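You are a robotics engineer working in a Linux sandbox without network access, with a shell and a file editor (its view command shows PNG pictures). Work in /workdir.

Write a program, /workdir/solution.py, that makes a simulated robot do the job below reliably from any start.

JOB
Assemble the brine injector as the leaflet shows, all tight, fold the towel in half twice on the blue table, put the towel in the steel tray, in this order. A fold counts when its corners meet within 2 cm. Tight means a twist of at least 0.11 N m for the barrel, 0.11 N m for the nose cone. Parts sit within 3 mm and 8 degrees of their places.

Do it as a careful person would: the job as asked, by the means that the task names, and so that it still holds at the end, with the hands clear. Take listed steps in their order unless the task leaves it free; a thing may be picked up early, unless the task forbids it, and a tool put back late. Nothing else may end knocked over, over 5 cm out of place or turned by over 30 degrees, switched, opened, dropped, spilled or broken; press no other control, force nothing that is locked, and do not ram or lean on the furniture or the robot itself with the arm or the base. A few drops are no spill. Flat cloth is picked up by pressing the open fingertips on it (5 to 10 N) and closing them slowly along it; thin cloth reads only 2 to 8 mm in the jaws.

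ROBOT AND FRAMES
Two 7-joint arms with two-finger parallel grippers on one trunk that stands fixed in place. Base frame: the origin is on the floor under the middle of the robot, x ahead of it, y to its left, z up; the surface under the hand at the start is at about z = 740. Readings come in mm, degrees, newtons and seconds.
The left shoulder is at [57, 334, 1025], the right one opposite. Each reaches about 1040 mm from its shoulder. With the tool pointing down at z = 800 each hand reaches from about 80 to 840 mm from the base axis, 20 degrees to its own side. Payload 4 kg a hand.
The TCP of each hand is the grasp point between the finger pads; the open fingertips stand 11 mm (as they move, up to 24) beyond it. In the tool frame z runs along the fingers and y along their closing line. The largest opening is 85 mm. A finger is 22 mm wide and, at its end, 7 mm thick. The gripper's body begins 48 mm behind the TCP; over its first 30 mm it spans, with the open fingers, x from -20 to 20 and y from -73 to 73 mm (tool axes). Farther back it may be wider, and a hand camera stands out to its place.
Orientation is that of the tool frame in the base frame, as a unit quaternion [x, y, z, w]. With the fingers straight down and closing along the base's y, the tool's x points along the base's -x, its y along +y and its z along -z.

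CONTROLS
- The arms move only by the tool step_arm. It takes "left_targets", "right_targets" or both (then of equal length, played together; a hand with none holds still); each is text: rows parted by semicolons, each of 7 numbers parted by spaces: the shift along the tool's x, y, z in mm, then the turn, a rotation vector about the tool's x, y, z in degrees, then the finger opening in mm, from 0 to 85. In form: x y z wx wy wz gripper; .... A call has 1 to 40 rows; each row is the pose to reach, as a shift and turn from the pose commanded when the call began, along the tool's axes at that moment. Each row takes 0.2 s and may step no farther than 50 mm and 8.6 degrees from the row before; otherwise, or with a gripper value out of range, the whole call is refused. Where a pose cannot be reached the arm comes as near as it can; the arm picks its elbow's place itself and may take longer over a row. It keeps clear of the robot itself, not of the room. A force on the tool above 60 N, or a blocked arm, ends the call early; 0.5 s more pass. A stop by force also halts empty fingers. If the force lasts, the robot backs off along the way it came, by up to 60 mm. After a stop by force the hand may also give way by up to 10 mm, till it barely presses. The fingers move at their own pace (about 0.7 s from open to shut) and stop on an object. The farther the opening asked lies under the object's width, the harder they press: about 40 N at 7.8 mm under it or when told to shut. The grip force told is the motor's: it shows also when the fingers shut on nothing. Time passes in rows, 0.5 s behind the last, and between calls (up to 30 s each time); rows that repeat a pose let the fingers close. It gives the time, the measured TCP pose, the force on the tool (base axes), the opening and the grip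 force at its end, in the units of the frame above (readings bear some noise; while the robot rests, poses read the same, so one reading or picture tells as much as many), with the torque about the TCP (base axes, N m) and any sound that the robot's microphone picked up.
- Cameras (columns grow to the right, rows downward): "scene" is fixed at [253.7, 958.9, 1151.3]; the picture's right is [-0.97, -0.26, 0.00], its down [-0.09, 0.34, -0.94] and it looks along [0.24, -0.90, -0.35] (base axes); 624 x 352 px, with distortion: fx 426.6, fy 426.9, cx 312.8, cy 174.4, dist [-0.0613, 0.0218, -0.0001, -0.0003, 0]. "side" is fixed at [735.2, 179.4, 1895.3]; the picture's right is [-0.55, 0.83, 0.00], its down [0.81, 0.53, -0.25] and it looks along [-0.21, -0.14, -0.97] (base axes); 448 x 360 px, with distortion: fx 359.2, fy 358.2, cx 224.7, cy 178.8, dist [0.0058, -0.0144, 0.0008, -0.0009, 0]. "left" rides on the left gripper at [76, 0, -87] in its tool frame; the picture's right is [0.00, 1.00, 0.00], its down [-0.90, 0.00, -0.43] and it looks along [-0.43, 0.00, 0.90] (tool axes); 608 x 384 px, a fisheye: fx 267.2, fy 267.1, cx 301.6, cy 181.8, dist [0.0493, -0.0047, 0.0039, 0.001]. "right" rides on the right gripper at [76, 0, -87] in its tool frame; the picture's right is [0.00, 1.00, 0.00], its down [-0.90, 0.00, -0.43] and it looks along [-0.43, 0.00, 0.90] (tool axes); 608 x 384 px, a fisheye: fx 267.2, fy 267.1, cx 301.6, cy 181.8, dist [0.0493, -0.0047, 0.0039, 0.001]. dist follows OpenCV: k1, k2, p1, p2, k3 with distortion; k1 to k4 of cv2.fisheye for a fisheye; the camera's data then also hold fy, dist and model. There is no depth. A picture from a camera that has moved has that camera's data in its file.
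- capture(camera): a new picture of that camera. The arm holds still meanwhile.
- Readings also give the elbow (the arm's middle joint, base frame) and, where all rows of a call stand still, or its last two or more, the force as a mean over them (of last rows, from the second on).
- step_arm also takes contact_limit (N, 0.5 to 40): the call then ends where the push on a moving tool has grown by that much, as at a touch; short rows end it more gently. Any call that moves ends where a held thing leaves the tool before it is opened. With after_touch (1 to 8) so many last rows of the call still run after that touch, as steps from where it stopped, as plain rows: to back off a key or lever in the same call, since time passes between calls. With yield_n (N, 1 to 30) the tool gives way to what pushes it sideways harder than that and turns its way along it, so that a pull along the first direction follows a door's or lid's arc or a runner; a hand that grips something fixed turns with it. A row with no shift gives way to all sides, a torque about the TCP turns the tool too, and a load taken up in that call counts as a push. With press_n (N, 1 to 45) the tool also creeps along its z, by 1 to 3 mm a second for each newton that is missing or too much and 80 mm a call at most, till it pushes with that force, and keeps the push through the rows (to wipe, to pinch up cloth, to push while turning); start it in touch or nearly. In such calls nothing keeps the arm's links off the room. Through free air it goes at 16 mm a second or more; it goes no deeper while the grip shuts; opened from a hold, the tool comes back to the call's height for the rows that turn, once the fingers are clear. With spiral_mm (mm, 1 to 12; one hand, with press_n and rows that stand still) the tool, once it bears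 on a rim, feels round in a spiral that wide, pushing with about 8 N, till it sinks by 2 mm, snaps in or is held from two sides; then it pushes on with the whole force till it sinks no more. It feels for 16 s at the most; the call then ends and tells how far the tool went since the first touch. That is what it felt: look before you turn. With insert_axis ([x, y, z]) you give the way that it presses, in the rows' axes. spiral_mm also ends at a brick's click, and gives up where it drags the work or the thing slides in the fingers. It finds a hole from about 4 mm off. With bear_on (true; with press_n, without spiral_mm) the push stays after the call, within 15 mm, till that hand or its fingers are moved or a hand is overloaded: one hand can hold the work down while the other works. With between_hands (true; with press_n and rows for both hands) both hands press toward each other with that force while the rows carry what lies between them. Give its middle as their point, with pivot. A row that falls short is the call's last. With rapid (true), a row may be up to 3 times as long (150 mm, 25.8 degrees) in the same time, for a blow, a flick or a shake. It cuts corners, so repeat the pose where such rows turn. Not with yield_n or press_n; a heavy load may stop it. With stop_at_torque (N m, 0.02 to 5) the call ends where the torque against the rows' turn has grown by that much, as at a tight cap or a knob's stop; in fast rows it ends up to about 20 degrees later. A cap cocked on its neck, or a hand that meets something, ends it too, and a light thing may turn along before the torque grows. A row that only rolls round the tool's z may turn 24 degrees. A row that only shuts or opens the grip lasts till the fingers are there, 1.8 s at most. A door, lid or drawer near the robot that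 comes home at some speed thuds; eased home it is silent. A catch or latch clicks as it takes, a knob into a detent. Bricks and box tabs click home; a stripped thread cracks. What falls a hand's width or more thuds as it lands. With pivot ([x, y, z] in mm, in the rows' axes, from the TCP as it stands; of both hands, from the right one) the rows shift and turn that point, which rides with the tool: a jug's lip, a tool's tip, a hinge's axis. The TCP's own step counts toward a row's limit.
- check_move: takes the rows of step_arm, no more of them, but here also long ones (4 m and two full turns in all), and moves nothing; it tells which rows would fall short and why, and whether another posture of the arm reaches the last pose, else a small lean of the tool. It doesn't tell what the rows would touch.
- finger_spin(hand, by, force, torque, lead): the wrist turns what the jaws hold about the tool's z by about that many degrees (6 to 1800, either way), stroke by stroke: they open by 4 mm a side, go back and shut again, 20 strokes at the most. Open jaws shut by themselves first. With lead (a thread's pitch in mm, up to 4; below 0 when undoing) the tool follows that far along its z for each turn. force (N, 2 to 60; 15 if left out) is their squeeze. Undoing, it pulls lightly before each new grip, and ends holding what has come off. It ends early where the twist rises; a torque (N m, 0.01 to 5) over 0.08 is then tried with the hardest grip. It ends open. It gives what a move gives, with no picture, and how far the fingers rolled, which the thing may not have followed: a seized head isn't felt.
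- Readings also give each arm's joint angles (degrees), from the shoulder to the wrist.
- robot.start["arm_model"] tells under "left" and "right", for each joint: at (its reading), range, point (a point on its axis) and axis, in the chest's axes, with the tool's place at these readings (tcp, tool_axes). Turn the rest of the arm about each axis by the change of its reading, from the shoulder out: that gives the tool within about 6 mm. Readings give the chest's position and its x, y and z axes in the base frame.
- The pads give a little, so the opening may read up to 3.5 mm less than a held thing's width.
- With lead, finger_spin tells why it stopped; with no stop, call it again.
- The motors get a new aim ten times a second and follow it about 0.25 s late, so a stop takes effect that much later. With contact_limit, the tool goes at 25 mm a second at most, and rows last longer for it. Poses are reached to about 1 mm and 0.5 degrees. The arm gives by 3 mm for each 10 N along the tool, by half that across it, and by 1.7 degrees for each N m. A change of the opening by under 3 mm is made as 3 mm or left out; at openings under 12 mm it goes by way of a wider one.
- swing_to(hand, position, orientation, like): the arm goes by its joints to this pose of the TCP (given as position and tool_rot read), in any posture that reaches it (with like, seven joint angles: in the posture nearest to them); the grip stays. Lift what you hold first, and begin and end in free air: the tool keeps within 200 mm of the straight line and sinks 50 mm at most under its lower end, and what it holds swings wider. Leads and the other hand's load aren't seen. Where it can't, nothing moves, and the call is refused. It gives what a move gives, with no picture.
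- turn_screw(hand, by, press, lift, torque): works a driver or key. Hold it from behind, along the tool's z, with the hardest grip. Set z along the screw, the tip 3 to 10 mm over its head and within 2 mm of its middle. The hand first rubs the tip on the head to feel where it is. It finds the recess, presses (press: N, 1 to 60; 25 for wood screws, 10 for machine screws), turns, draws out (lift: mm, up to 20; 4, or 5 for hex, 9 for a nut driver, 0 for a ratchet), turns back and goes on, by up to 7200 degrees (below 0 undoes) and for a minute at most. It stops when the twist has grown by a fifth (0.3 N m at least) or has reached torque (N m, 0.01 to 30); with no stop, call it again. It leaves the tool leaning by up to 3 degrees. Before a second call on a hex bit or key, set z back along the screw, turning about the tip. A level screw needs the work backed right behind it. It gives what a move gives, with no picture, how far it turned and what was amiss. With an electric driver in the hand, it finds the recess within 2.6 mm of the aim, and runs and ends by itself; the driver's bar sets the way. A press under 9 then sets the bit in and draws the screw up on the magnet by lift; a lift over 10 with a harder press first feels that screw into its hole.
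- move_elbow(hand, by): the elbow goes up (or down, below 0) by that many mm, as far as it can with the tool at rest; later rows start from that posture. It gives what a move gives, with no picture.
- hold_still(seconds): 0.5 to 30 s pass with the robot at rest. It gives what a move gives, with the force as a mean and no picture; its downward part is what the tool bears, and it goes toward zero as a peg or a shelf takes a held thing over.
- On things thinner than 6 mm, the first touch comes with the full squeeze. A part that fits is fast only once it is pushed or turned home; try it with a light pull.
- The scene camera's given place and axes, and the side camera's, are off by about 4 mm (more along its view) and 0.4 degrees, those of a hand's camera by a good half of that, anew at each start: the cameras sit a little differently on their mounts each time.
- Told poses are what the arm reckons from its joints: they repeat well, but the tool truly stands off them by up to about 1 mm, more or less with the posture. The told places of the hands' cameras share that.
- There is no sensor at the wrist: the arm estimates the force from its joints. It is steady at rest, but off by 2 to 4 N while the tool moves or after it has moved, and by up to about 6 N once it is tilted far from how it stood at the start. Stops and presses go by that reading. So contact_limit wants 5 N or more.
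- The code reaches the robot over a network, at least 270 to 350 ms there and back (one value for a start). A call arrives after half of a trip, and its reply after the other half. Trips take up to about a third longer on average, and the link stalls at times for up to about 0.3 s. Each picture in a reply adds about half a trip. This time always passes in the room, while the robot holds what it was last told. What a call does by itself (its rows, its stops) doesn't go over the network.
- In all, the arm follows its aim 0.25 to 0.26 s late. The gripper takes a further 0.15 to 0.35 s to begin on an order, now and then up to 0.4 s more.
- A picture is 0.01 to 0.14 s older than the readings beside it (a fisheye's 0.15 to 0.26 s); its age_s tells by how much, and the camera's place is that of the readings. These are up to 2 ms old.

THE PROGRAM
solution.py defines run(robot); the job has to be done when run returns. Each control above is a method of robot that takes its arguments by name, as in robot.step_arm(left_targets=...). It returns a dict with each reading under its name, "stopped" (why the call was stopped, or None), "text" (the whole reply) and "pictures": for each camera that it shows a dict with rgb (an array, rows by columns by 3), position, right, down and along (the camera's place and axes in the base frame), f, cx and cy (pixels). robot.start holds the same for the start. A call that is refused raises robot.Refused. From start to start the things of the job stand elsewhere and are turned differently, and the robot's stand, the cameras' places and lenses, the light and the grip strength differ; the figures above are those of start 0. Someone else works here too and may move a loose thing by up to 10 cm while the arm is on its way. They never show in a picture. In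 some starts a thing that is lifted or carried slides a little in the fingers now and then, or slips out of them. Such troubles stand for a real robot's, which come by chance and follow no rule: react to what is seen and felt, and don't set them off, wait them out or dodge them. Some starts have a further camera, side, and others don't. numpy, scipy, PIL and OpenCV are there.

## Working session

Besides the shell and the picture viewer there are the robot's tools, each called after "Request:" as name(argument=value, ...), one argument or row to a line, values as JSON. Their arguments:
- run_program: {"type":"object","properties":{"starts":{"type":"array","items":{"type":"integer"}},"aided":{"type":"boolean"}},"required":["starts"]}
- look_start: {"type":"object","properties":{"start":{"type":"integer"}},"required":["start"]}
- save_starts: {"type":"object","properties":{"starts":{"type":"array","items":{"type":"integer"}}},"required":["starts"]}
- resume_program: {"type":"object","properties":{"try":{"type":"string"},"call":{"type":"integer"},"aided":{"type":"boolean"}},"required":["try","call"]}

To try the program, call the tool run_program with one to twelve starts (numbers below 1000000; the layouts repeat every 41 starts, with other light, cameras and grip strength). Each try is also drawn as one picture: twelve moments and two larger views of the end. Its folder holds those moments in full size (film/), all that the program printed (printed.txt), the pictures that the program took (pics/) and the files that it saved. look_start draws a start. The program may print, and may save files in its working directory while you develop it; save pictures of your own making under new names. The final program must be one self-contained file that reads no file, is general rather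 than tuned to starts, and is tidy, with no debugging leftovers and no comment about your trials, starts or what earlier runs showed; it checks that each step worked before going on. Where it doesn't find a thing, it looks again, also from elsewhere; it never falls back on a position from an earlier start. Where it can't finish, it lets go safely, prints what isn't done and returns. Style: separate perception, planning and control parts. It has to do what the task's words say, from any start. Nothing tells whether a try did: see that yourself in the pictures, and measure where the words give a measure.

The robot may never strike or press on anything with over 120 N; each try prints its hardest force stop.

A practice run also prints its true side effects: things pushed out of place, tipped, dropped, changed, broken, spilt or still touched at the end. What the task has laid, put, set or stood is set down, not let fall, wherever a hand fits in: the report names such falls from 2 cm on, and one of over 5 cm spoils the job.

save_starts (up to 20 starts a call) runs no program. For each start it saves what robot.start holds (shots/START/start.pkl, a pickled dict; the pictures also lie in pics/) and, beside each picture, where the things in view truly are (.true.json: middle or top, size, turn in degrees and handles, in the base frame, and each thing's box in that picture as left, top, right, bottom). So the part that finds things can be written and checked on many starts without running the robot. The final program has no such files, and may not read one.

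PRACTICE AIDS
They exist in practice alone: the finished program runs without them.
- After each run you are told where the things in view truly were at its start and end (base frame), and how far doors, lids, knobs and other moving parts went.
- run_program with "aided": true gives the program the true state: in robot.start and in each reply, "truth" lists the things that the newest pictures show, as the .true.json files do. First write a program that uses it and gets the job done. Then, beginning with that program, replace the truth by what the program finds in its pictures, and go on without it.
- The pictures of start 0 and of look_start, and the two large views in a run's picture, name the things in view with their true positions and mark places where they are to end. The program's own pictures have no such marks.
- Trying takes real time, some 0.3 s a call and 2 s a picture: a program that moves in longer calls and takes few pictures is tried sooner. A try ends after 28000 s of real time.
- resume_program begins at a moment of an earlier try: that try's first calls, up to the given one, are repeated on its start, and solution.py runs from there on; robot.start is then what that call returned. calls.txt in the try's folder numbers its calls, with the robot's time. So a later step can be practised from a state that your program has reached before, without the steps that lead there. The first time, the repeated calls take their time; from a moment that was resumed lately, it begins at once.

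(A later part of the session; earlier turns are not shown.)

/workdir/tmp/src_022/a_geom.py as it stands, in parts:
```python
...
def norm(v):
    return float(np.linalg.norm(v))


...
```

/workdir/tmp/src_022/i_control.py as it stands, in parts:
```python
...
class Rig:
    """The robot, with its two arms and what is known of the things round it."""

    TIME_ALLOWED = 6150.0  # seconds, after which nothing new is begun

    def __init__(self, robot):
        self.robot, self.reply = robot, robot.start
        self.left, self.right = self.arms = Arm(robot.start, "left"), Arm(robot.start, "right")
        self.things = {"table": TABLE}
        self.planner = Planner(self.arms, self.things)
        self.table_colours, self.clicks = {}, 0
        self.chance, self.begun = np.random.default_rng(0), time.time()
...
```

Request:
run_program(
  starts=[200,201,202,203,204,205,206,207,208,209,210,211],
  aided=false,
)

```text
start 200: the program ran to its end; ended at 2180 s after 1793 calls; force stops 0; side effects: none; picture: runs/022_start200/film.png
truly, at the start (base frame, mm): plunger middle [665.0, 470.0, 809.0], turned -90.0 degrees; dose collar middle [413.0, 499.0, 757.0], turned -58.0 degrees; return spring middle [463.0, 414.0, 764.0], turned 30.0 degrees; winged cap middle [494.0, 179.0, 747.0], turned 1.0 degrees; piston middle [656.0, 644.0, 749.0], turned 141.0 degrees; barrel middle [388.0, 565.0, 756.0], turned 15.0 degrees; nose cone middle [493.0, 335.0, 756.0], turned 140.0 degrees; needle middle [600.0, 437.0, 781.0], turned -90.0 degrees; needle guard middle [423.0, 242.0, 747.0], turned -147.0 degrees; wide nozzle middle [632.0, 580.0, 747.0], turned -179.0 degrees; towel middle [526.0, -14.0, 759.0], its own corners [[544.0, 40.0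, 741.0], [614.0, -55.0, 775.0], [545.0, -108.0, 742.0], [433.0, 66.0, 742.0]], 32% lying open; blue table top [680.0, 75.0, 740.0], turned -90.0 degrees; tray top [547.0, -280.0, 744.0], turned -115.0 degrees; drying board middle [540.0, 470.0, 755.0], turned -90.0 degrees
truly, at the end (base frame, mm): plunger middle [630.0, 320.0, 811.0], turned 90.0 degrees; dose collar middle [630.0, 320.0, 775.0], turned -26.0 degrees; return spring middle [630.0, 320.0, 796.0], turned -152.0 degrees; winged cap middle [630.0, 321.0, 817.0], turned -90.0 degrees; piston middle [630.0, 320.0, 868.0], turned -119.0 degrees; barrel middle [630.0, 321.0, 856.0], turned -147.0 degrees; nose cone middle [630.0, 321.0, 900.0], turned 106.0 degrees; needle middle [630.0, 321.0, 938.0], turned 147.0 degrees; needle guard middle [630.0, 321.0, 950.0], turned 139.0 degrees; wide nozzle middle [633.0, 579.0, 747.0], turned -88.0 degrees; towel middle [526.0, -14.0, 759.0], its own corners [[544.0, 40.0, 741.0], [614.0, -55.0, 775.0], [545.0, -108.0, 742.0], [433.0, 66.0, 742.0]], 32% lying open; blue table top [680.0, 75.0, 740.0], turned -90.0 degrees; tray top [547.0, -280.0, 744.0], turned -115.0 degrees; drying board middle [540.0, 470.0, 755.0], turned -90.0 degrees; steel tray middle [547.0, -280.0, 752.0], turned -115.0 degrees; leaflet middle [820.0, 139.0, 873.0], turned -86.0 degrees
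At the wide nozzle: the left arm has no way to where it is needed
At the wide nozzle: the left arm has no way to where it is needed
At the wide nozzle: the left arm has no way to where it is needed
At the wide nozzle: the left arm has no way to where it is needed
At the wide nozzle: the left arm has no way to where it is needed
At the wide nozzle: the left arm has no way to where it is needed
At the wide nozzle: the left arm has no way to where it is needed
At the wide nozzle: the left arm has no way to where it is needed
At the wide nozzle: the left arm has no way to where it is needed
At the wide nozzle: the left arm has no way to where it is needed
Not done: assemble the injector; fold the towel twice and put it in the tray (the wide nozzle could not be fitted).

start 201: the program ran to its end; ended at 1442 s after 491 calls; force stops 0; side effects: none; picture: runs/022_start201/film.png
truly, at the start (base frame, mm): plunger middle [650.0, 428.0, 809.0], turned -88.0 degrees; dose collar middle [345.0, 313.0, 747.0], turned -25.0 degrees; return spring middle [441.0, 545.0, 754.0], turned 117.0 degrees; winged cap middle [400.0, 186.0, 747.0], turned -96.0 degrees; piston middle [388.0, 588.0, 749.0], turned -168.0 degrees; barrel middle [642.0, 324.0, 756.0], turned -138.0 degrees; nose cone middle [536.0, 588.0, 756.0], turned -95.0 degrees; needle middle [586.0, 393.0, 781.0], turned -88.0 degrees; needle guard middle [342.0, 431.0, 747.0], turned -141.0 degrees; wide nozzle middle [484.0, 210.0, 747.0], turned -49.0 degrees; towel middle [518.0, 9.0, 759.0], its own corners [[533.0, 41.0, 747.0], [597.0, -53.0, 751.0], [497.0, -16.0, 798.0], [414.0, 120.0, 744.0]], 30% lying open; blue table top [630.0, 25.0, 740.0], turned -90.0 degrees; tray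 top [549.0, -359.0, 744.0], turned -96.0 degrees; drying board middle [525.0, 424.0, 755.0], turned -88.0 degrees
truly, at the end (base frame, mm): plunger middle [580.0, 269.0, 811.0], turned 90.0 degrees; dose collar middle [580.0, 269.0, 775.0], turned 62.0 degrees; return spring middle [581.0, 269.0, 796.0], turned -26.0 degrees; winged cap middle [580.0, 269.0, 817.0], turned 90.0 degrees; piston middle [580.0, 269.0, 868.0], turned -55.0 degrees; barrel middle [580.0, 269.0, 856.0], turned 65.0 degrees; nose cone middle [580.0, 269.0, 900.0], turned -27.0 degrees; needle middle [580.0, 269.0, 938.0], turned 126.0 degrees; needle guard middle [580.0, 269.0, 950.0], turned -29.0 degrees; wide nozzle middle [528.0, 270.0, 772.0], turned -128.0 degrees; towel middle [566.0, -342.0, 753.0], its own corners [[477.0, -389.0, 750.0], [478.0, -388.0, 749.0], [469.0, -394.0, 747.0], [468.0, -396.0, 745.0]], 24% lying open; blue table top [630.0, 25.0, 740.0], turned -90.0 degrees; tray top [549.0, -359.0, 744.0], turned -96.0 degrees; steel tray middle [549.0, -359.0, 752.0], turned -96.0 degrees; leaflet middle [844.0, 87.0, 873.0], turned -89.0 degrees
At the barrel: the thread of the barrel does not take
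The injector is assembled.
Fold 1: corners about 10 mm apart, 14 mm allowed.
Fold 1: corners about 8 mm apart, 14 mm allowed.
Fold 1: corners about 7 mm apart, 15 mm allowed.
Fold 2: corners about 16 mm apart, 40 mm allowed.
Fold 2 in the tray: corners about 8 mm apart, 40 mm allowed.
The folded towel lies in the tray.

start 202: the program ran to its end; ended at 1659 s after 607 calls; force stops 0; side effects: none; picture: runs/022_start202/film.png
truly, at the start (base frame, mm): plunger middle [665.0, 320.0, 809.0], turned -90.0 degrees; dose collar middle [724.0, 344.0, 747.0], turned -104.0 degrees; return spring middle [433.0, 300.0, 764.0], turned -101.0 degrees; winged cap middle [511.0, 145.0, 747.0], turned -88.0 degrees; piston middle [463.0, 445.0, 749.0], turned 53.0 degrees; barrel middle [431.0, 175.0, 756.0], turned 49.0 degrees; nose cone middle [444.0, 111.0, 756.0], turned -132.0 degrees; needle middle [600.0, 287.0, 781.0], turned -90.0 degrees; needle guard middle [457.0, 360.0, 757.0], turned 81.0 degrees; wide nozzle middle [628.0, 421.0, 747.0], turned 103.0 degrees; towel middle [522.0, -133.0, 760.0], its own corners [[553.0, -83.0, 744.0], [608.0, -177.0, 752.0], [527.0, -188.0, 805.0], [440.0, -9.0, 743.0]], 32% lying open; blue table top [680.0, -75.0, 740.0], turned -90.0 degrees; tray top [522.0, -474.0, 744.0], turned -71.0 degrees; drying board middle [540.0, 320.0, 755.0], turned -90.0 degrees
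truly, at the end (base frame, mm): plunger middle [630.0, 170.0, 811.0], turned -90.0 degrees; dose collar middle [630.0, 170.0, 775.0], turned 22.0 degrees; return spring middle [631.0, 170.0, 796.0], turned -68.0 degrees; winged cap middle [630.0, 170.0, 817.0], turned -90.0 degrees; piston middle [630.0, 170.0, 868.0], turned 104.0 degrees; barrel middle [630.0, 170.0, 856.0], turned 180.0 degrees; nose cone middle [630.0, 170.0, 900.0], turned 81.0 degrees; needle middle [630.0, 170.0, 938.0], turned -69.0 degrees; needle guard middle [630.0, 170.0, 950.0], turned -175.0 degrees; wide nozzle middle [577.0, 169.0, 772.0], turned -158.0 degrees; towel middle [520.0, -144.0, 746.0], its own corners [[456.0, -237.0, 743.0], [449.0, -228.0, 745.0], [463.0, -228.0, 746.0], [461.0, -225.0, 746.0]], 27% lying open; blue table top [680.0, -75.0, 740.0], turned -90.0 degrees; tray top [522.0, -474.0, 744.0], turned -71.0 degrees; leaflet middle [851.0, -91.0, 873.0], turned -77.0 degrees; steel tray middle [522.0, -474.0, 752.0], turned -71.0 degrees; drying board middle [536.0, 315.0, 755.0], turned -89.0 degrees
At the piston: the left hand lost what it held
At the barrel: the hand got no hold of the barrel
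At the needle guard: the hand got no hold of the needle guard
The injector is assembled.
Fold 1: corners about 11 mm apart, 13 mm allowed.
Fold 1: corners about 13 mm apart, 14 mm allowed.
Fold 1: corners about 21 mm apart, 14 mm allowed.
Fold 1: corners about 7 mm apart, 40 mm allowed.
Fold 1: corners about 28 mm apart, 40 mm allowed.
Not done: fold the towel twice and put it in the tray (the towel could not be folded and stowed).

start 203: the program ran to its end; ended at 1771 s after 617 calls; force stops 0; side effects: none; picture: runs/022_start203/film.png
truly, at the start (base frame, mm): plunger middle [675.0, 382.0, 809.0], turned -85.0 degrees; dose collar middle [728.0, 325.0, 750.0], turned -103.0 degrees; return spring middle [403.0, 249.0, 754.0], turned -140.0 degrees; winged cap middle [445.0, 134.0, 747.0], turned 58.0 degrees; piston middle [593.0, 388.0, 759.0], turned -51.0 degrees; barrel middle [760.0, 367.0, 756.0], turned 0.0 degrees; nose cone middle [465.0, 249.0, 756.0], turned -48.0 degrees; needle middle [613.0, 343.0, 781.0], turned -85.0 degrees; needle guard middle [556.0, 350.0, 757.0], turned 103.0 degrees; wide nozzle middle [584.0, 228.0, 759.0], turned -87.0 degrees; towel middle [470.0, -129.0, 757.0], its own corners [[472.0, -81.0, 741.0], [573.0, -170.0, 767.0], [445.0, -183.0, 810.0], [391.0, -24.0, 744.0]], 30% lying open; blue table top [630.0, -25.0, 740.0], turned -90.0 degrees; tray top [567.0, -387.0, 744.0], turned -96.0 degrees; drying board middle [551.0, 371.0, 755.0], turned -85.0 degrees; leaflet middle [740.0, -20.0, 873.0], turned -102.0 degrees
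truly, at the end (base frame, mm): plunger middle [580.0, 220.0, 811.0], turned -90.0 degrees; dose collar middle [580.0, 220.0, 775.0], turned -115.0 degrees; return spring middle [580.0, 220.0, 796.0], turned -164.0 degrees; winged cap middle [580.0, 220.0, 817.0], turned 90.0 degrees; piston middle [580.0, 220.0, 868.0], turned 43.0 degrees; barrel middle [580.0, 220.0, 856.0], turned -77.0 degrees; nose cone middle [580.0, 220.0, 900.0], turned -88.0 degrees; needle middle [580.0, 220.0, 938.0], turned -73.0 degrees; needle guard middle [580.0, 220.0, 950.0], turned -135.0 degrees; wide nozzle middle [528.0, 220.0, 773.0], turned -82.0 degrees; towel middle [562.0, -391.0, 753.0], its own corners [[637.0, -468.0, 751.0], [633.0, -467.0, 750.0], [640.0, -465.0, 746.0], [643.0, -452.0, 745.0]], 22% lying open; blue table top [630.0, -25.0, 740.0], turned -90.0 degrees; tray top [567.0, -387.0, 744.0], turned -96.0 degrees; steel tray middle [567.0, -387.0, 752.0], turned -96.0 degrees; leaflet middle [740.0, -20.0, 873.0], turned -102.0 degrees
At the barrel: the thread of the barrel does not take
The injector is assembled.
Fold 1: corners about 17 mm apart, 15 mm allowed.
Fold 1: corners about 7 mm apart, 40 mm allowed.
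Fold 2: corners about 12 mm apart, 40 mm allowed.
Fold 2 in the tray: corners about 1 mm apart, 40 mm allowed.
The folded towel lies in the tray.

start 204: the program ran to its end; ended at 1833 s after 662 calls; force stops 0; side effects: none; picture: runs/022_start204/film.png
truly, at the start (base frame, mm): plunger middle [715.0, 320.0, 809.0], turned -90.0 degrees; dose collar middle [681.0, 423.0, 747.0], turned -32.0 degrees; return spring middle [749.0, 212.0, 754.0], turned -153.0 degrees; winged cap middle [434.0, 491.0, 747.0], turned -85.0 degrees; piston middle [627.0, 463.0, 749.0], turned -171.0 degrees; barrel middle [439.0, 173.0, 756.0], turned 24.0 degrees; nose cone middle [516.0, 427.0, 756.0], turned 55.0 degrees; needle middle [650.0, 287.0, 781.0], turned -90.0 degrees; needle guard middle [438.0, 216.0, 747.0], turned -107.0 degrees; wide nozzle middle [777.0, 365.0, 747.0], turned 64.0 degrees; towel middle [559.0, -154.0, 758.0], its own corners [[570.0, -99.0, 743.0], [666.0, -157.0, 778.0], [572.0, -191.0, 789.0], [439.0, -90.0, 743.0]], 28% lying open; blue table top [730.0, -75.0, 740.0], turned -90.0 degrees; tray top [592.0, -382.0, 744.0], turned -102.0 degrees; steel tray middle [592.0, -382.0, 752.0], turned -102.0 degrees
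truly, at the end (base frame, mm): plunger middle [680.0, 170.0, 811.0], turned -90.0 degrees; dose collar middle [681.0, 170.0, 775.0], turned -8.0 degrees; return spring middle [681.0, 170.0, 796.0], turned 138.0 degrees; winged cap middle [680.0, 170.0, 817.0], turned 90.0 degrees; piston middle [680.0, 170.0, 868.0], turned -77.0 degrees; barrel middle [680.0, 170.0, 856.0], turned 172.0 degrees; nose cone middle [680.0, 170.0, 900.0], turned -24.0 degrees; needle middle [680.0, 170.0, 938.0], turned -55.0 degrees; needle guard middle [680.0, 170.0, 950.0], turned -178.0 degrees; wide nozzle middle [629.0, 170.0, 773.0], turned -163.0 degrees; towel middle [694.0, -22.0, 752.0], its own corners [[687.0, -196.0, 741.0], [623.0, -86.0, 741.0], [618.0, 94.0, 741.0], [638.0, 3.0, 760.0]], 32% lying open; blue table top [730.0, -75.0, 740.0], turned -90.0 degrees; tray top [592.0, -382.0, 744.0], turned -102.0 degrees; leaflet middle [910.0, -15.0, 873.0], turned -101.0 degrees; steel tray middle [592.0, -382.0, 752.0], turned -102.0 degrees; drying board middle [590.0, 316.0, 755.0], turned -89.0 degrees
At the needle guard: the needle guard does not go on
The injector is assembled.
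Fold 1: corners about 7 mm apart, 14 mm allowed.
Fold 2: corners about 23 mm apart, 18 mm allowed.
Not done: fold the towel twice and put it in the tray (the towel could not be folded and stowed).

start 205: the program ran to its end; ended at 1625 s after 584 calls; force stops 0; side effects: none; picture: runs/022_start205/film.png
truly, at the start (base frame, mm): plunger middle [634.0, 310.0, 809.0], turned -90.0 degrees; dose collar middle [523.0, 210.0, 747.0], turned -112.0 degrees; return spring middle [573.0, 406.0, 754.0], turned 11.0 degrees; winged cap middle [509.0, 78.0, 747.0], turned 131.0 degrees; piston middle [484.0, 343.0, 759.0], turned 128.0 degrees; barrel middle [644.0, 432.0, 756.0], turned -141.0 degrees; nose cone middle [761.0, 369.0, 756.0], turned 128.0 degrees; needle middle [569.0, 277.0, 781.0], turned -90.0 degrees; needle guard middle [411.0, 442.0, 747.0], turned 40.0 degrees; wide nozzle middle [382.0, 141.0, 747.0], turned -44.0 degrees; towel middle [558.0, -160.0, 761.0], its own corners [[557.0, -99.0, 745.0], [647.0, -180.0, 750.0], [607.0, -212.0, 762.0], [453.0, -79.0, 743.0]], 30% lying open; blue table top [680.0, -75.0, 740.0], turned -90.0 degrees; tray top [592.0, -392.0, 744.0], turned -92.0 degrees; drying board middle [509.0, 310.0, 755.0], turned -90.0 degrees
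truly, at the end (base frame, mm): plunger middle [630.0, 170.0, 811.0], turned -90.0 degrees; dose collar middle [630.0, 171.0, 775.0], turned -59.0 degrees; return spring middle [630.0, 170.0, 796.0], turned 131.0 degrees; winged cap middle [630.0, 171.0, 817.0], turned 90.0 degrees; piston middle [630.0, 170.0, 868.0], turned 144.0 degrees; barrel middle [630.0, 171.0, 856.0], turned -169.0 degrees; nose cone middle [630.0, 171.0, 900.0], turned 156.0 degrees; needle middle [630.0, 171.0, 938.0], turned 154.0 degrees; needle guard middle [630.0, 171.0, 950.0], turned -180.0 degrees; wide nozzle middle [578.0, 170.0, 772.0], turned -153.0 degrees; towel middle [517.0, -78.0, 745.0], its own corners [[670.0, -72.0, 743.0], [675.0, -88.0, 741.0], [467.0, 67.0, 741.0], [470.0, 62.0, 743.0]], 46% lying open; blue table top [680.0, -75.0, 740.0], turned -90.0 degrees; tray top [592.0, -392.0, 744.0], turned -92.0 degrees; leaflet middle [806.0, 48.0, 873.0], turned -90.0 degrees; steel tray middle [592.0, -392.0, 752.0], turned -92.0 degrees; drying board middle [509.0, 310.0, 755.0], turned -90.0 degrees
The injector is assembled.
Fold 1: corners about 10 mm apart, 13 mm allowed.
Fold 1: corners about 18 mm apart, 13 mm allowed.
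Fold 1: corners about 13 mm apart, 40 mm allowed.
Fold 1: corners about 13 mm apart, 40 mm allowed.
Fold 1: corners about 29 mm apart, 40 mm allowed.
Not done: fold the towel twice and put it in the tray (the towel could not be folded and stowed).

start 206: the program ran to its end; ended at 1128 s after 441 calls; force stops 0; side effects: none; picture: runs/022_start206/film.png
truly, at the start (base frame, mm): plunger middle [615.0, 320.0, 809.0], turned -90.0 degrees; dose collar middle [437.0, 111.0, 747.0], turned 180.0 degrees; return spring middle [592.0, 478.0, 754.0], turned -116.0 degrees; winged cap middle [400.0, 180.0, 747.0], turned -90.0 degrees; piston middle [317.0, 171.0, 749.0], turned -75.0 degrees; barrel middle [433.0, 419.0, 756.0], turned 34.0 degrees; nose cone middle [377.0, 68.0, 756.0], turned -132.0 degrees; needle middle [550.0, 287.0, 781.0], turned -90.0 degrees; needle guard middle [420.0, 289.0, 757.0], turned 162.0 degrees; wide nozzle middle [401.0, 236.0, 748.0], turned -125.0 degrees; towel middle [441.0, -77.0, 759.0], its own corners [[437.0, -33.0, 741.0], [548.0, -107.0, 767.0], [413.0, -105.0, 795.0], [362.0, 33.0, 744.0]], 30% lying open; blue table top [630.0, -75.0, 740.0], turned -90.0 degrees; tray top [575.0, -480.0, 744.0], turned -65.0 degrees; drying board middle [490.0, 320.0, 755.0], turned -90.0 degrees
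truly, at the end (base frame, mm): plunger middle [580.0, 170.0, 811.0], turned -90.0 degrees; dose collar middle [580.0, 170.0, 775.0], turned 60.0 degrees; return spring middle [580.0, 170.0, 796.0], turned 107.0 degrees; winged cap middle [580.0, 170.0, 817.0], turned -90.0 degrees; piston middle [580.0, 170.0, 868.0], turned -12.0 degrees; barrel middle [580.0, 170.0, 856.0], turned -162.0 degrees; nose cone middle [580.0, 170.0, 900.0], turned 171.0 degrees; needle middle [580.0, 170.0, 938.0], turned -50.0 degrees; needle guard middle [581.0, 170.0, 950.0], turned -135.0 degrees; wide nozzle middle [529.0, 170.0, 773.0], turned 64.0 degrees; towel middle [564.0, -482.0, 753.0], its own corners [[671.0, -496.0, 754.0], [666.0, -496.0, 751.0], [671.0, -482.0, 746.0], [661.0, -489.0, 745.0]], 22% lying open; blue table top [630.0, -75.0, 740.0], turned -90.0 degrees; tray top [575.0, -480.0, 744.0], turned -65.0 degrees; steel tray middle [575.0, -480.0, 752.0], turned -65.0 degrees; drying board middle [490.0, 320.0, 755.0], turned -90.0 degrees; leaflet middle [843.0, -51.0, 873.0], turned -86.0 degrees
The injector is assembled.
Fold 1: corners about 10 mm apart, 13 mm allowed.
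Fold 1: corners about 8 mm apart, 13 mm allowed.
Fold 2: corners about 7 mm apart, 17 mm allowed.
Fold 2 in the tray: corners about 3 mm apart, 18 mm allowed.
The folded towel lies in the tray.

start 207: the program ran to its end; ended at 1769 s after 622 calls; force stops 0; side effects: none; picture: runs/022_start207/film.png
truly, at the start (base frame, mm): plunger middle [650.0, 300.0, 809.0], turned -96.0 degrees; dose collar middle [528.0, 257.0, 757.0], turned 54.0 degrees; return spring middle [806.0, 366.0, 754.0], turned 94.0 degrees; winged cap middle [379.0, 475.0, 747.0], turned 78.0 degrees; piston middle [396.0, 198.0, 749.0], turned -34.0 degrees; barrel middle [596.0, 417.0, 757.0], turned 133.0 degrees; nose cone middle [408.0, 297.0, 766.0], turned 35.0 degrees; needle middle [582.0, 273.0, 781.0], turned -96.0 degrees; needle guard middle [571.0, 189.0, 759.0], turned 9.0 degrees; wide nozzle middle [498.0, 387.0, 751.0], turned 119.0 degrees; towel middle [525.0, -96.0, 760.0], its own corners [[520.0, -44.0, 742.0], [625.0, -146.0, 743.0], [541.0, -140.0, 795.0], [400.0, -54.0, 743.0]], 27% lying open; blue table top [680.0, -75.0, 740.0], turned -90.0 degrees; tray top [520.0, -422.0, 744.0], turned -103.0 degrees; drying board middle [526.0, 312.0, 755.0], turned -96.0 degrees; steel tray middle [520.0, -422.0, 752.0], turned -103.0 degrees; leaflet middle [785.0, -38.0, 873.0], turned -105.0 degrees
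truly, at the end (base frame, mm): plunger middle [630.0, 170.0, 811.0], turned 90.0 degrees; dose collar middle [631.0, 171.0, 775.0], turned 67.0 degrees; return spring middle [630.0, 171.0, 796.0], turned 127.0 degrees; winged cap middle [630.0, 171.0, 817.0], turned -90.0 degrees; piston middle [630.0, 170.0, 868.0], turned -40.0 degrees; barrel middle [630.0, 171.0, 856.0], turned -100.0 degrees; nose cone middle [630.0, 171.0, 900.0], turned 62.0 degrees; needle middle [630.0, 171.0, 938.0], turned -79.0 degrees; needle guard middle [630.0, 171.0, 950.0], turned -163.0 degrees; wide nozzle middle [579.0, 170.0, 772.0], turned -164.0 degrees; towel middle [500.0, -108.0, 742.0], its own corners [[347.0, 56.0, 741.0], [368.0, -241.0, 746.0], [587.0, -200.0, 745.0], [583.0, 67.0, 753.0]], 80% lying open; blue table top [680.0, -75.0, 740.0], turned -90.0 degrees; tray top [520.0, -422.0, 744.0], turned -103.0 degrees; leaflet middle [785.0, -38.0, 873.0], turned -105.0 degrees; steel tray middle [520.0, -422.0, 752.0], turned -103.0 degrees; drying board middle [526.0, 312.0, 755.0], turned -96.0 degrees
The injector is assembled.
Not done: fold the towel twice and put it in the tray (the towel could not be folded and stowed).

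start 208: the program ran to its end; ended at 1521 s after 583 calls; force stops 0; side effects: none; picture: runs/022_start208/film.png
truly, at the start (base frame, mm): plunger middle [582.0, 318.0, 809.0], turned -86.0 degrees; dose collar middle [340.0, 151.0, 747.0], turned 162.0 degrees; return spring middle [378.0, 161.0, 754.0], turned -100.0 degrees; winged cap middle [465.0, 117.0, 747.0], turned -72.0 degrees; piston middle [607.0, 457.0, 749.0], turned -11.0 degrees; barrel middle [303.0, 209.0, 756.0], turned -98.0 degrees; nose cone middle [435.0, 257.0, 766.0], turned -52.0 degrees; needle middle [519.0, 280.0, 781.0], turned -86.0 degrees; needle guard middle [620.0, 362.0, 747.0], turned 97.0 degrees; wide nozzle middle [399.0, 91.0, 747.0], turned 59.0 degrees; towel middle [508.0, -124.0, 759.0], its own corners [[493.0, -53.0, 746.0], [603.0, -136.0, 750.0], [522.0, -156.0, 797.0], [399.0, -39.0, 743.0]], 29% lying open; blue table top [630.0, -75.0, 740.0], turned -90.0 degrees; tray top [512.0, -355.0, 744.0], turned -76.0 degrees; steel tray middle [512.0, -355.0, 752.0], turned -76.0 degrees; drying board middle [457.0, 309.0, 755.0], turned -86.0 degrees; leaflet middle [853.0, -36.0, 873.0], turned -87.0 degrees
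truly, at the end (base frame, mm): plunger middle [580.0, 170.0, 811.0], turned -90.0 degrees; dose collar middle [580.0, 170.0, 775.0], turned 80.0 degrees; return spring middle [581.0, 170.0, 796.0], turned -160.0 degrees; winged cap middle [580.0, 171.0, 817.0], turned -90.0 degrees; piston middle [580.0, 170.0, 868.0], turned -23.0 degrees; barrel middle [580.0, 171.0, 856.0], turned -89.0 degrees; nose cone middle [580.0, 171.0, 900.0], turned 86.0 degrees; needle middle [580.0, 171.0, 938.0], turned -120.0 degrees; needle guard middle [580.0, 171.0, 950.0], turned -151.0 degrees; wide nozzle middle [526.0, 170.0, 773.0], turned -161.0 degrees; towel middle [500.0, -357.0, 755.0], its own corners [[597.0, -395.0, 754.0], [594.0, -395.0, 752.0], [600.0, -391.0, 747.0], [600.0, -389.0, 745.0]], 20% lying open; blue table top [630.0, -75.0, 740.0], turned -90.0 degrees; tray top [512.0, -355.0, 744.0], turned -76.0 degrees; steel tray middle [512.0, -355.0, 752.0], turned -76.0 degrees; drying board middle [457.0, 309.0, 755.0], turned -86.0 degrees
At the barrel: the thread of the barrel does not take
At the needle guard: the hand got no hold of the needle guard
The injector is assembled.
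Fold 1: corners about 10 mm apart, 14 mm allowed.
Fold 1: corners about 4 mm apart, 15 mm allowed.
Fold 2: corners about 11 mm apart, 40 mm allowed.
Fold 2 in the tray: corners about 2 mm apart, 40 mm allowed.
The folded towel lies in the tray.

start 209: the program ran to its end; ended at 1929 s after 636 calls; force stops 0; side effects: none; picture: runs/022_start209/film.png
truly, at the start (base frame, mm): plunger middle [615.0, 370.0, 809.0], turned -90.0 degrees; dose collar middle [492.0, 300.0, 752.0], turned 175.0 degrees; return spring middle [423.0, 238.0, 754.0], turned 75.0 degrees; winged cap middle [454.0, 124.0, 747.0], turned 122.0 degrees; piston middle [400.0, 349.0, 759.0], turned -112.0 degrees; barrel middle [530.0, 243.0, 768.0], turned -32.0 degrees; nose cone middle [410.0, 488.0, 756.0], turned -117.0 degrees; needle middle [550.0, 337.0, 781.0], turned -90.0 degrees; needle guard middle [314.0, 298.0, 747.0], turned 128.0 degrees; wide nozzle middle [318.0, 382.0, 747.0], turned -105.0 degrees; towel middle [514.0, -7.0, 761.0], its own corners [[512.0, 36.0, 741.0], [616.0, 1.0, 762.0], [521.0, -47.0, 799.0], [409.0, 49.0, 743.0]], 25% lying open; blue table top [630.0, -25.0, 740.0], turned -90.0 degrees; tray top [455.0, -397.0, 744.0], turned -104.0 degrees; leaflet middle [735.0, 50.0, 873.0], turned -101.0 degrees; drying board middle [490.0, 370.0, 755.0], turned -90.0 degrees; steel tray middle [455.0, -397.0, 752.0], turned -104.0 degrees
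truly, at the end (base frame, mm): plunger middle [580.0, 219.0, 811.0], turned -90.0 degrees; dose collar middle [580.0, 220.0, 775.0], turned 146.0 degrees; return spring middle [580.0, 220.0, 796.0], turned 138.0 degrees; winged cap middle [580.0, 219.0, 817.0], turned 90.0 degrees; piston middle [580.0, 219.0, 868.0], turned -119.0 degrees; barrel middle [580.0, 219.0, 856.0], turned -71.0 degrees; nose cone middle [580.0, 219.0, 900.0], turned -55.0 degrees; needle middle [580.0, 219.0, 938.0], turned -148.0 degrees; needle guard middle [580.0, 219.0, 950.0], turned 101.0 degrees; wide nozzle middle [528.0, 219.0, 773.0], turned -140.0 degrees; towel middle [419.0, -70.0, 744.0], its own corners [[286.0, 35.0, 741.0], [304.0, -234.0, 741.0], [563.0, -247.0, 743.0], [539.0, 60.0, 741.0]], 84% lying open; blue table top [630.0, -25.0, 740.0], turned -90.0 degrees; tray top [455.0, -397.0, 744.0], turned -104.0 degrees; steel tray middle [455.0, -397.0, 752.0], turned -104.0 degrees; drying board middle [490.0, 370.0, 755.0], turned -90.0 degrees; leaflet middle [735.0, 50.0, 873.0], turned -101.0 degrees
At the barrel: the thread of the barrel does not take
The injector is assembled.
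Not done: fold the towel twice and put it in the tray (the towel could not be folded and stowed).

start 210: the program ran to its end; ended at 1663 s after 603 calls; force stops 0; side effects: none; picture: runs/022_start210/film.png
truly, at the start (base frame, mm): plunger middle [565.0, 270.0, 809.0], turned -90.0 degrees; dose collar middle [349.0, 239.0, 757.0], turned 46.0 degrees; return spring middle [453.0, 401.0, 754.0], turned -169.0 degrees; winged cap middle [387.0, -24.0, 747.0], turned -133.0 degrees; piston middle [345.0, 432.0, 749.0], turned -40.0 degrees; barrel middle [252.0, 370.0, 756.0], turned 109.0 degrees; nose cone middle [380.0, 137.0, 756.0], turned 85.0 degrees; needle middle [500.0, 237.0, 781.0], turned -90.0 degrees; needle guard middle [377.0, 84.0, 747.0], turned 58.0 degrees; wide nozzle middle [423.0, 400.0, 747.0], turned 10.0 degrees; towel middle [469.0, -171.0, 759.0], its own corners [[486.0, -116.0, 743.0], [555.0, -183.0, 756.0], [480.0, -217.0, 796.0], [361.0, -81.0, 743.0]], 30% lying open; blue table top [580.0, -125.0, 740.0], turned -90.0 degrees; tray top [546.0, -422.0, 744.0], turned -111.0 degrees; drying board middle [440.0, 270.0, 755.0], turned -90.0 degrees; leaflet middle [725.0, 62.0, 873.0], turned -87.0 degrees
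truly, at the end (base frame, mm): plunger middle [530.0, 120.0, 811.0], turned 90.0 degrees; dose collar middle [530.0, 120.0, 775.0], turned 151.0 degrees; return spring middle [530.0, 120.0, 796.0], turned -72.0 degrees; winged cap middle [530.0, 121.0, 817.0], turned -90.0 degrees; piston middle [530.0, 120.0, 868.0], turned -48.0 degrees; barrel middle [530.0, 121.0, 856.0], turned -50.0 degrees; nose cone middle [530.0, 121.0, 900.0], turned 123.0 degrees; needle middle [530.0, 121.0, 938.0], turned -97.0 degrees; needle guard middle [530.0, 121.0, 950.0], turned 156.0 degrees; wide nozzle middle [478.0, 120.0, 773.0], turned -137.0 degrees; towel middle [536.0, -66.0, 749.0], its own corners [[626.0, -130.0, 758.0], [451.0, 32.0, 751.0], [335.0, -71.0, 742.0], [566.0, -242.0, 741.0]], 58% lying open; blue table top [580.0, -125.0, 740.0], turned -90.0 degrees; tray top [546.0, -422.0, 744.0], turned -111.0 degrees; leaflet middle [725.0, 62.0, 873.0], turned -87.0 degrees; steel tray middle [546.0, -422.0, 752.0], turned -111.0 degrees; drying board middle [440.0, 270.0, 755.0], turned -90.0 degrees
At the barrel: the thread of the barrel does not take
The injector is assembled.
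Not done: fold the towel twice and put it in the tray (the towel could not be folded and stowed).

start 211: the program ran to its end; ended at 1730 s after 668 calls; force stops 0; side effects: none; picture: runs/022_start211/film.png
truly, at the start (base frame, mm): plunger middle [715.0, 370.0, 809.0], turned -90.0 degrees; dose collar middle [568.0, 473.0, 747.0], turned 43.0 degrees; return spring middle [653.0, 63.0, 754.0], turned -141.0 degrees; winged cap middle [480.0, 100.0, 747.0], turned 60.0 degrees; piston middle [648.0, 268.0, 761.0], turned -46.0 degrees; barrel middle [630.0, 465.0, 756.0], turned -148.0 degrees; nose cone middle [768.0, 378.0, 756.0], turned -29.0 degrees; needle middle [650.0, 337.0, 781.0], turned -90.0 degrees; needle guard middle [511.0, 295.0, 747.0], turned 2.0 degrees; wide nozzle middle [726.0, 291.0, 748.0], turned -106.0 degrees; towel middle [629.0, -112.0, 758.0], its own corners [[650.0, -66.0, 743.0], [722.0, -138.0, 752.0], [662.0, -161.0, 780.0], [516.0, -32.0, 747.0]], 30% lying open; blue table top [730.0, -25.0, 740.0], turned -90.0 degrees; tray top [629.0, -312.0, 744.0], turned -89.0 degrees; drying board middle [590.0, 370.0, 755.0], turned -90.0 degrees
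truly, at the end (base frame, mm): plunger middle [680.0, 219.0, 811.0], turned -90.0 degrees; dose collar middle [680.0, 219.0, 775.0], turned -126.0 degrees; return spring middle [680.0, 220.0, 796.0], turned -47.0 degrees; winged cap middle [680.0, 219.0, 817.0], turned 90.0 degrees; piston middle [680.0, 219.0, 868.0], turned -10.0 degrees; barrel middle [680.0, 219.0, 856.0], turned -167.0 degrees; nose cone middle [680.0, 219.0, 900.0], turned -25.0 degrees; needle middle [680.0, 219.0, 938.0], turned -159.0 degrees; needle guard middle [680.0, 219.0, 950.0], turned 164.0 degrees; wide nozzle middle [629.0, 220.0, 773.0], turned -93.0 degrees; towel middle [616.0, -308.0, 749.0], its own corners [[688.0, -378.0, 762.0], [684.0, -381.0, 758.0], [696.0, -387.0, 745.0], [698.0, -381.0, 745.0]], 25% lying open; blue table top [730.0, -25.0, 740.0], turned -90.0 degrees; tray top [629.0, -312.0, 744.0], turned -89.0 degrees; steel tray middle [629.0, -312.0, 752.0], turned -89.0 degrees
At the return spring: the return spring is not on its seat
At the return spring: the return spring is not on its seat
At the winged cap: the left hand lost what it held
At the wide nozzle: the left hand lost what it held
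At the wide nozzle: the left hand lost what it held
The injector is assembled.
Fold 1: corners about 8 mm apart, 14 mm allowed.
Fold 1: corners about 36 mm apart, 14 mm allowed.
Fold 1: corners about 10 mm apart, 40 mm allowed.
Fold 2: corners about 16 mm apart, 40 mm allowed.
Fold 2 in the tray: corners about 7 mm apart, 40 mm allowed.
The folded towel lies in the tray.
```

```bash
cd /workdir; sed -i 's/TIME_ALLOWED = 6150.0/TIME_ALLOWED = 26000.0/' src/i_control.py; tools/build.sh; python3 - <<'E'
import numpy as np, itertools
C={201:[[477,-389,750],[478,-388,749],[469,-394,747],[468,-396,745]],203:[[637,-468,751],[633,-467,750],[640,-465,746],[643,-452,745]],206:[[671,-496,754],[666,-496,751],[671,-482,746],[661,-489,745]],208:[[597,-395,754],[594,-395,752],[600,-391,747],[600,-389,745]],211:[[688,-378,762],[684,-381,758],[696,-387,745],[698,-381,745]],202:[[456,-237,743],[449,-228,745],[463,-228,746],[461,-225,746]]}
for s,c in C.items():
    c=np.array(c,float); print(s,'3d %.1f'%max(np.linalg.norm(a-b) for a,b in itertools.combinations(c,2)),'2d %.1f'%max(np.linalg.norm((a-b)[:2]) for a,b in itertools.combinations(c,2)))
E
cat runs/022_start200/printed.txt | uniq -c; tail -n 150 runs/022_start200/calls.txt | cut -c1-110 | awk '{print $2,$3}' | head -5; tail -n 30 runs/022_start200/calls.txt | cut -c1-200; sed -n '/def travel(/,/def travel_both/p' src/i_control.py
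```

```text
3263 solution.py
201 3d 13.4 2d 12.8
203 3d 18.7 2d 18.0
206 3d 16.1 2d 14.9
208 3d 11.2 2d 8.5
211 3d 20.8 2d 14.0
202 3d 14.0 2d 14.0
     10 At the wide nozzle: the left arm has no way to where it is needed
      1 Not done: assemble the injector; fold the towel twice and put it in the tray (the wide nozzle could not be fitted).
2055.5 s
2057.1 s
2057.4 s
2058.2 s
2058.6 s
1084 2135.4 s check_move
1085 2136.2 s check_move
1086 2136.6 s check_move
1087 2137.0 s check_move
1088 2138.7 s step_arm
1089 2139.1 s check_move
1090 2139.8 s check_move
1091 2140.2 s check_move
1092 2141.0 s check_move
1093 2141.5 s check_move
1094 2142.2 s check_move
1095 2142.6 s check_move
1096 2143.4 s check_move
1097 2143.8 s check_move
1098 2144.7 s check_move
1099 2145.1 s check_move
1100 2145.7 s check_move
1101 2146.2 s check_move
1102 2146.9 s check_move
1103 2147.4 s check_move
1104 2148.2 s check_move
1105 2150.1 s step_arm
1106 2154.8 s swing_to
1107 2157.1 s step_arm
1108 2160.1 s step_arm
1109 2162.2 s step_arm
1110 2164.4 s step_arm
1111 2169.6 s step_arm
1112 2174.8 s step_arm
1113 2180.1 s step_arm
    def travel(self, arm, goal, opening):
        """Go through free air to a (pose, joints), round whatever is known to stand in the way; tells whether it was done."""
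        for detour in (0, 0, 1, 2.5):
            stops, before = self.planner.route(arm, *goal, detour), arm.pose
            if stops is None:
                return False
            rows = self.planner.rows_for(arm, stops)
            if rows and self.glide({arm: rows}, {arm: opening}):
                return True
            if arm.pose is before and self.swing(arm, stops):
                if abs(opening - arm.opening) > 2:
                    self.set_opening(arm, opening)
                return True
        return False

    def swing(self, arm, stops):
        """Go by the joints through these stops, or in rows where the robot finds no way; tells whether it was done."""
        for pose, joints in stops:
            try:
                if max(arm.pose.gap(pose)) > 0.3 and self.call(
                        "swing_to", {arm: pose}, hand=arm.name, position=pose.p.tolist(), like=joints.tolist(),
                        orientation=Rotation.from_matrix(pose.R).as_quat().tolist()):
                    raise Bump(f"the {arm.name} arm was stopped on its way: {self.reply['stopped']}")
            except Blocked:
                rows = self.planner.rows_for(arm, [(pose, joints)])
                if not (rows and self.glide({arm: rows}, {})):
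                    return False
        return True

    def travel_both(self, goals, openings):
```

View /workdir/runs/022_start200/film.png

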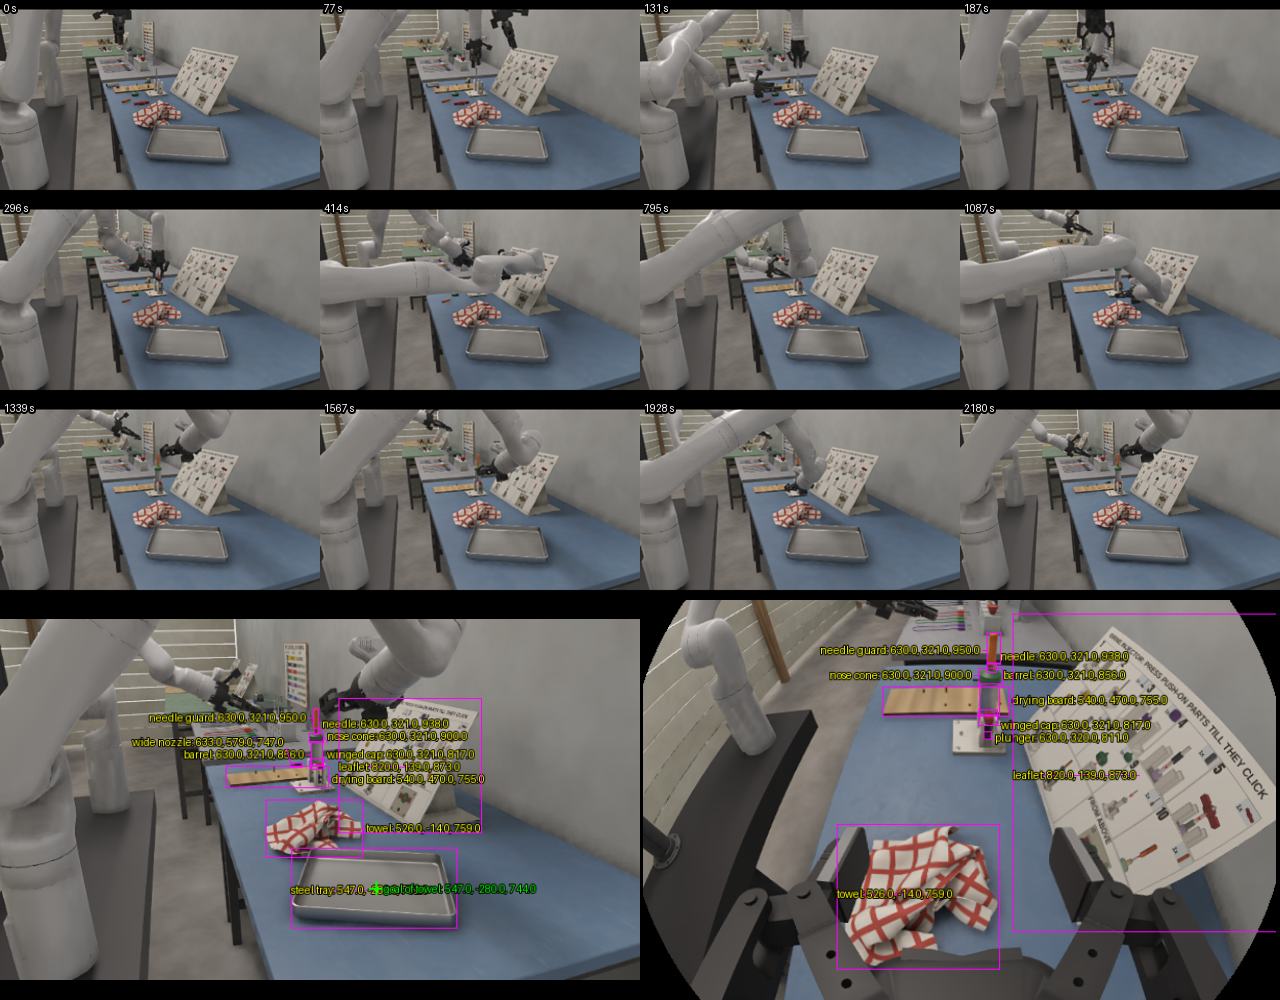

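```bash
cd /workdir; sed -n '/    def lead(/,/    def aside(/p' src/i_control.py | head -40; sed -n '/^def plan_transfer/,/^def /p' src/h_plan2.py | head -50; sed -n '/^def plan_step/,$p' src/h_plan2.py | head -60; grep -n -A14 '^class Hold' src/h_plan2.py; awk '{print $4}' runs/022_start200/calls.txt | tail -n 620 | uniq -c | awk '{printf "%s:%s ", $2,$1}' | sed 's/check_move/c/g; s/step_arm/s/g; s/swing_to/W/g; s/capture/P/g' | cut -c1-900
```

```text
    def lead(self, arm, goals, opening, places, ahead=(), stay=False):
        """Take an arm to the first of these (pose, joints) that it gets to, and the other to one of its places.

        The places, poses with their costs, keep clear of the stops ahead too. With stay it moves only if it has to."""
        other = self.other(arm)
        for goal in goals:
            with arm.imagined(*goal, ahead):
                free = stay and apart(arm.claimed()[None], other.claimed()[None])[0] > 25
            if free and self.travel(arm, goal, opening):
                return
            with arm.imagined(*goal, ahead):
                spots = self.planner.choices(other, *places, 25)
            if any(self.travel_both({arm: goal, other: spot}, {arm: opening}) for spot in spots):
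                return
        raise Blocked(f"the {arm.name} arm has no way to where it is needed")

    def aside(self, arm, spot):
def plan_transfer(holds, stations, patience=40):
    """The cheapest accesses to the stations that share one hold, or None."""
    guesses = [station.guess(holds) for station in stations]
    bounds = np.array([hold.cost for hold in holds]) + sum(guess.min(1) for guess in guesses)
    best, least = None, np.inf
    for i in np.argsort(bounds):
        patience -= best is not None
        if bounds[i] >= least - 0.2 or not patience:
            break
        accesses = []
        for station, guess in zip(stations, guesses):
            if None not in accesses:
                accesses.append(station.best(holds[i], guess[i]))
        cost = np.inf if None in accesses else holds[i].cost + sum(access.cost for access in accesses)
        if cost < least:
            best, least = accesses, cost
    return best, least


def matched(part, old, new):
def plan_step(planner, arm, part, loose, final):
    """The next transfer towards getting a part on to its seat (final) or just elsewhere, or None.

    It may be a detour by a free place, the removal of a loose neighbour that is in the way, or a push."""
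    def pick(subject):
        return pick_station(planner, arm, subject, planner.things[subject.name].pose)

    def detour(subject):
        return plan_transfer(holds_of(subject) + end_holds_of(subject), [pick(subject), rest_station(planner, arm, subject)])

    def distance(other):
        return planner.things[other.name].distance(planner.things[part.name].pose @ part.shape.vertices).min()

    direct, cost = plan_transfer(holds_of(part), [pick(part), seat_station(planner, arm, part)]) if final else (None, np.inf)
    aside, total = detour(part) if cost > 9 else (None, np.inf)
    if direct or aside:
        return Transfer(arm, part, *aside, "aside") if total + 2 < cost else Transfer(arm, part, *direct, "seat")
    for other in sorted((other for other in loose if other is not part and other.name in planner.things), key=distance):
        aside = distance(other) < 25 and detour(other)[0]
        if aside:
            return Transfer(arm, other, *aside, "aside")
    return plan_push(planner, arm, part)
8:class Hold:
9-    tool: Pose  # in the part's frame
10-    width: float
11-    slant: tuple  # (azimuth, tilt) of the fingers against the part's axis
12-    backoff: float  # how far the open hand draws back till it is clear of the part
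13-    cost: float
14-
15-
16-@dataclasses.dataclass
17-class Access:
18-    """The hand at a part, where it takes it up or lets it go."""
19-
20-    hold: Hold
21-    part: Pose
22-    opening: float
c:1 s:2 c:1 s:1 c:1 s:1 c:1 s:1 c:1 s:2 W:1 s:6 c:1 W:3 P:1 c:1 s:2 P:1 s:5 c:2 W:1 c:4 W:1 c:2 W:1 c:2 s:1 c:10 s:1 c:18 s:1 c:18 s:1 c:16 s:1 c:10 s:1 c:18 s:1 c:18 s:1 c:18 s:1 c:16 s:1 c:1 s:7 c:1 W:3 P:1 c:1 s:2 P:1 s:5 c:2 W:1 c:4 W:1 c:1 W:1 c:1 s:1 c:1 s:1 c:1 s:1 c:1 s:2 c:1 s:1 c:1 s:1 c:1 s:1 c:1 s:2 W:1 s:6 c:1 W:3 P:1 c:1 s:2 P:1 s:5 c:2 W:1 c:4 W:1 c:1 W:1 c:2 s:1 c:3 s:1 c:5 s:1 c:5 s:1 c:4 s:1 c:1 s:1 c:1 s:1 c:1 s:1 c:1 s:2 W:1 s:6 c:1 W:3 P:1 c:1 s:2 P:1 s:5 c:2 W:1 c:4 W:1 c:1 W:1 c:1 s:1 c:1 s:1 c:1 s:1 c:1 s:2 c:1 s:1 c:1 s:1 c:1 s:1 c:1 s:2 W:1 s:6 c:1 W:3 P:1 c:1 s:2 P:1 s:5 c:2 W:1 c:4 W:1 c:2 W:1 c:2 s:1 c:3 s:1 c:5 s:1 c:5 s:1 c:4 s:1 c:1 s:1 c:1 s:1 c:1 s:1 c:1 s:2 W:1 s:6 c:1 W:3 P:1 c:1 s:2 P:1 s:5 c:2 W:1 c:4 W:1 c:2 W:1 c:2 s:1 c:10 s:1 c:18 s:1 c:18 s:1 c:16 s:1 c:10 s:1 c:18 s:1 c:18 s:1 c:18 s:1 c:16 s:1 W:1 s:7 
```

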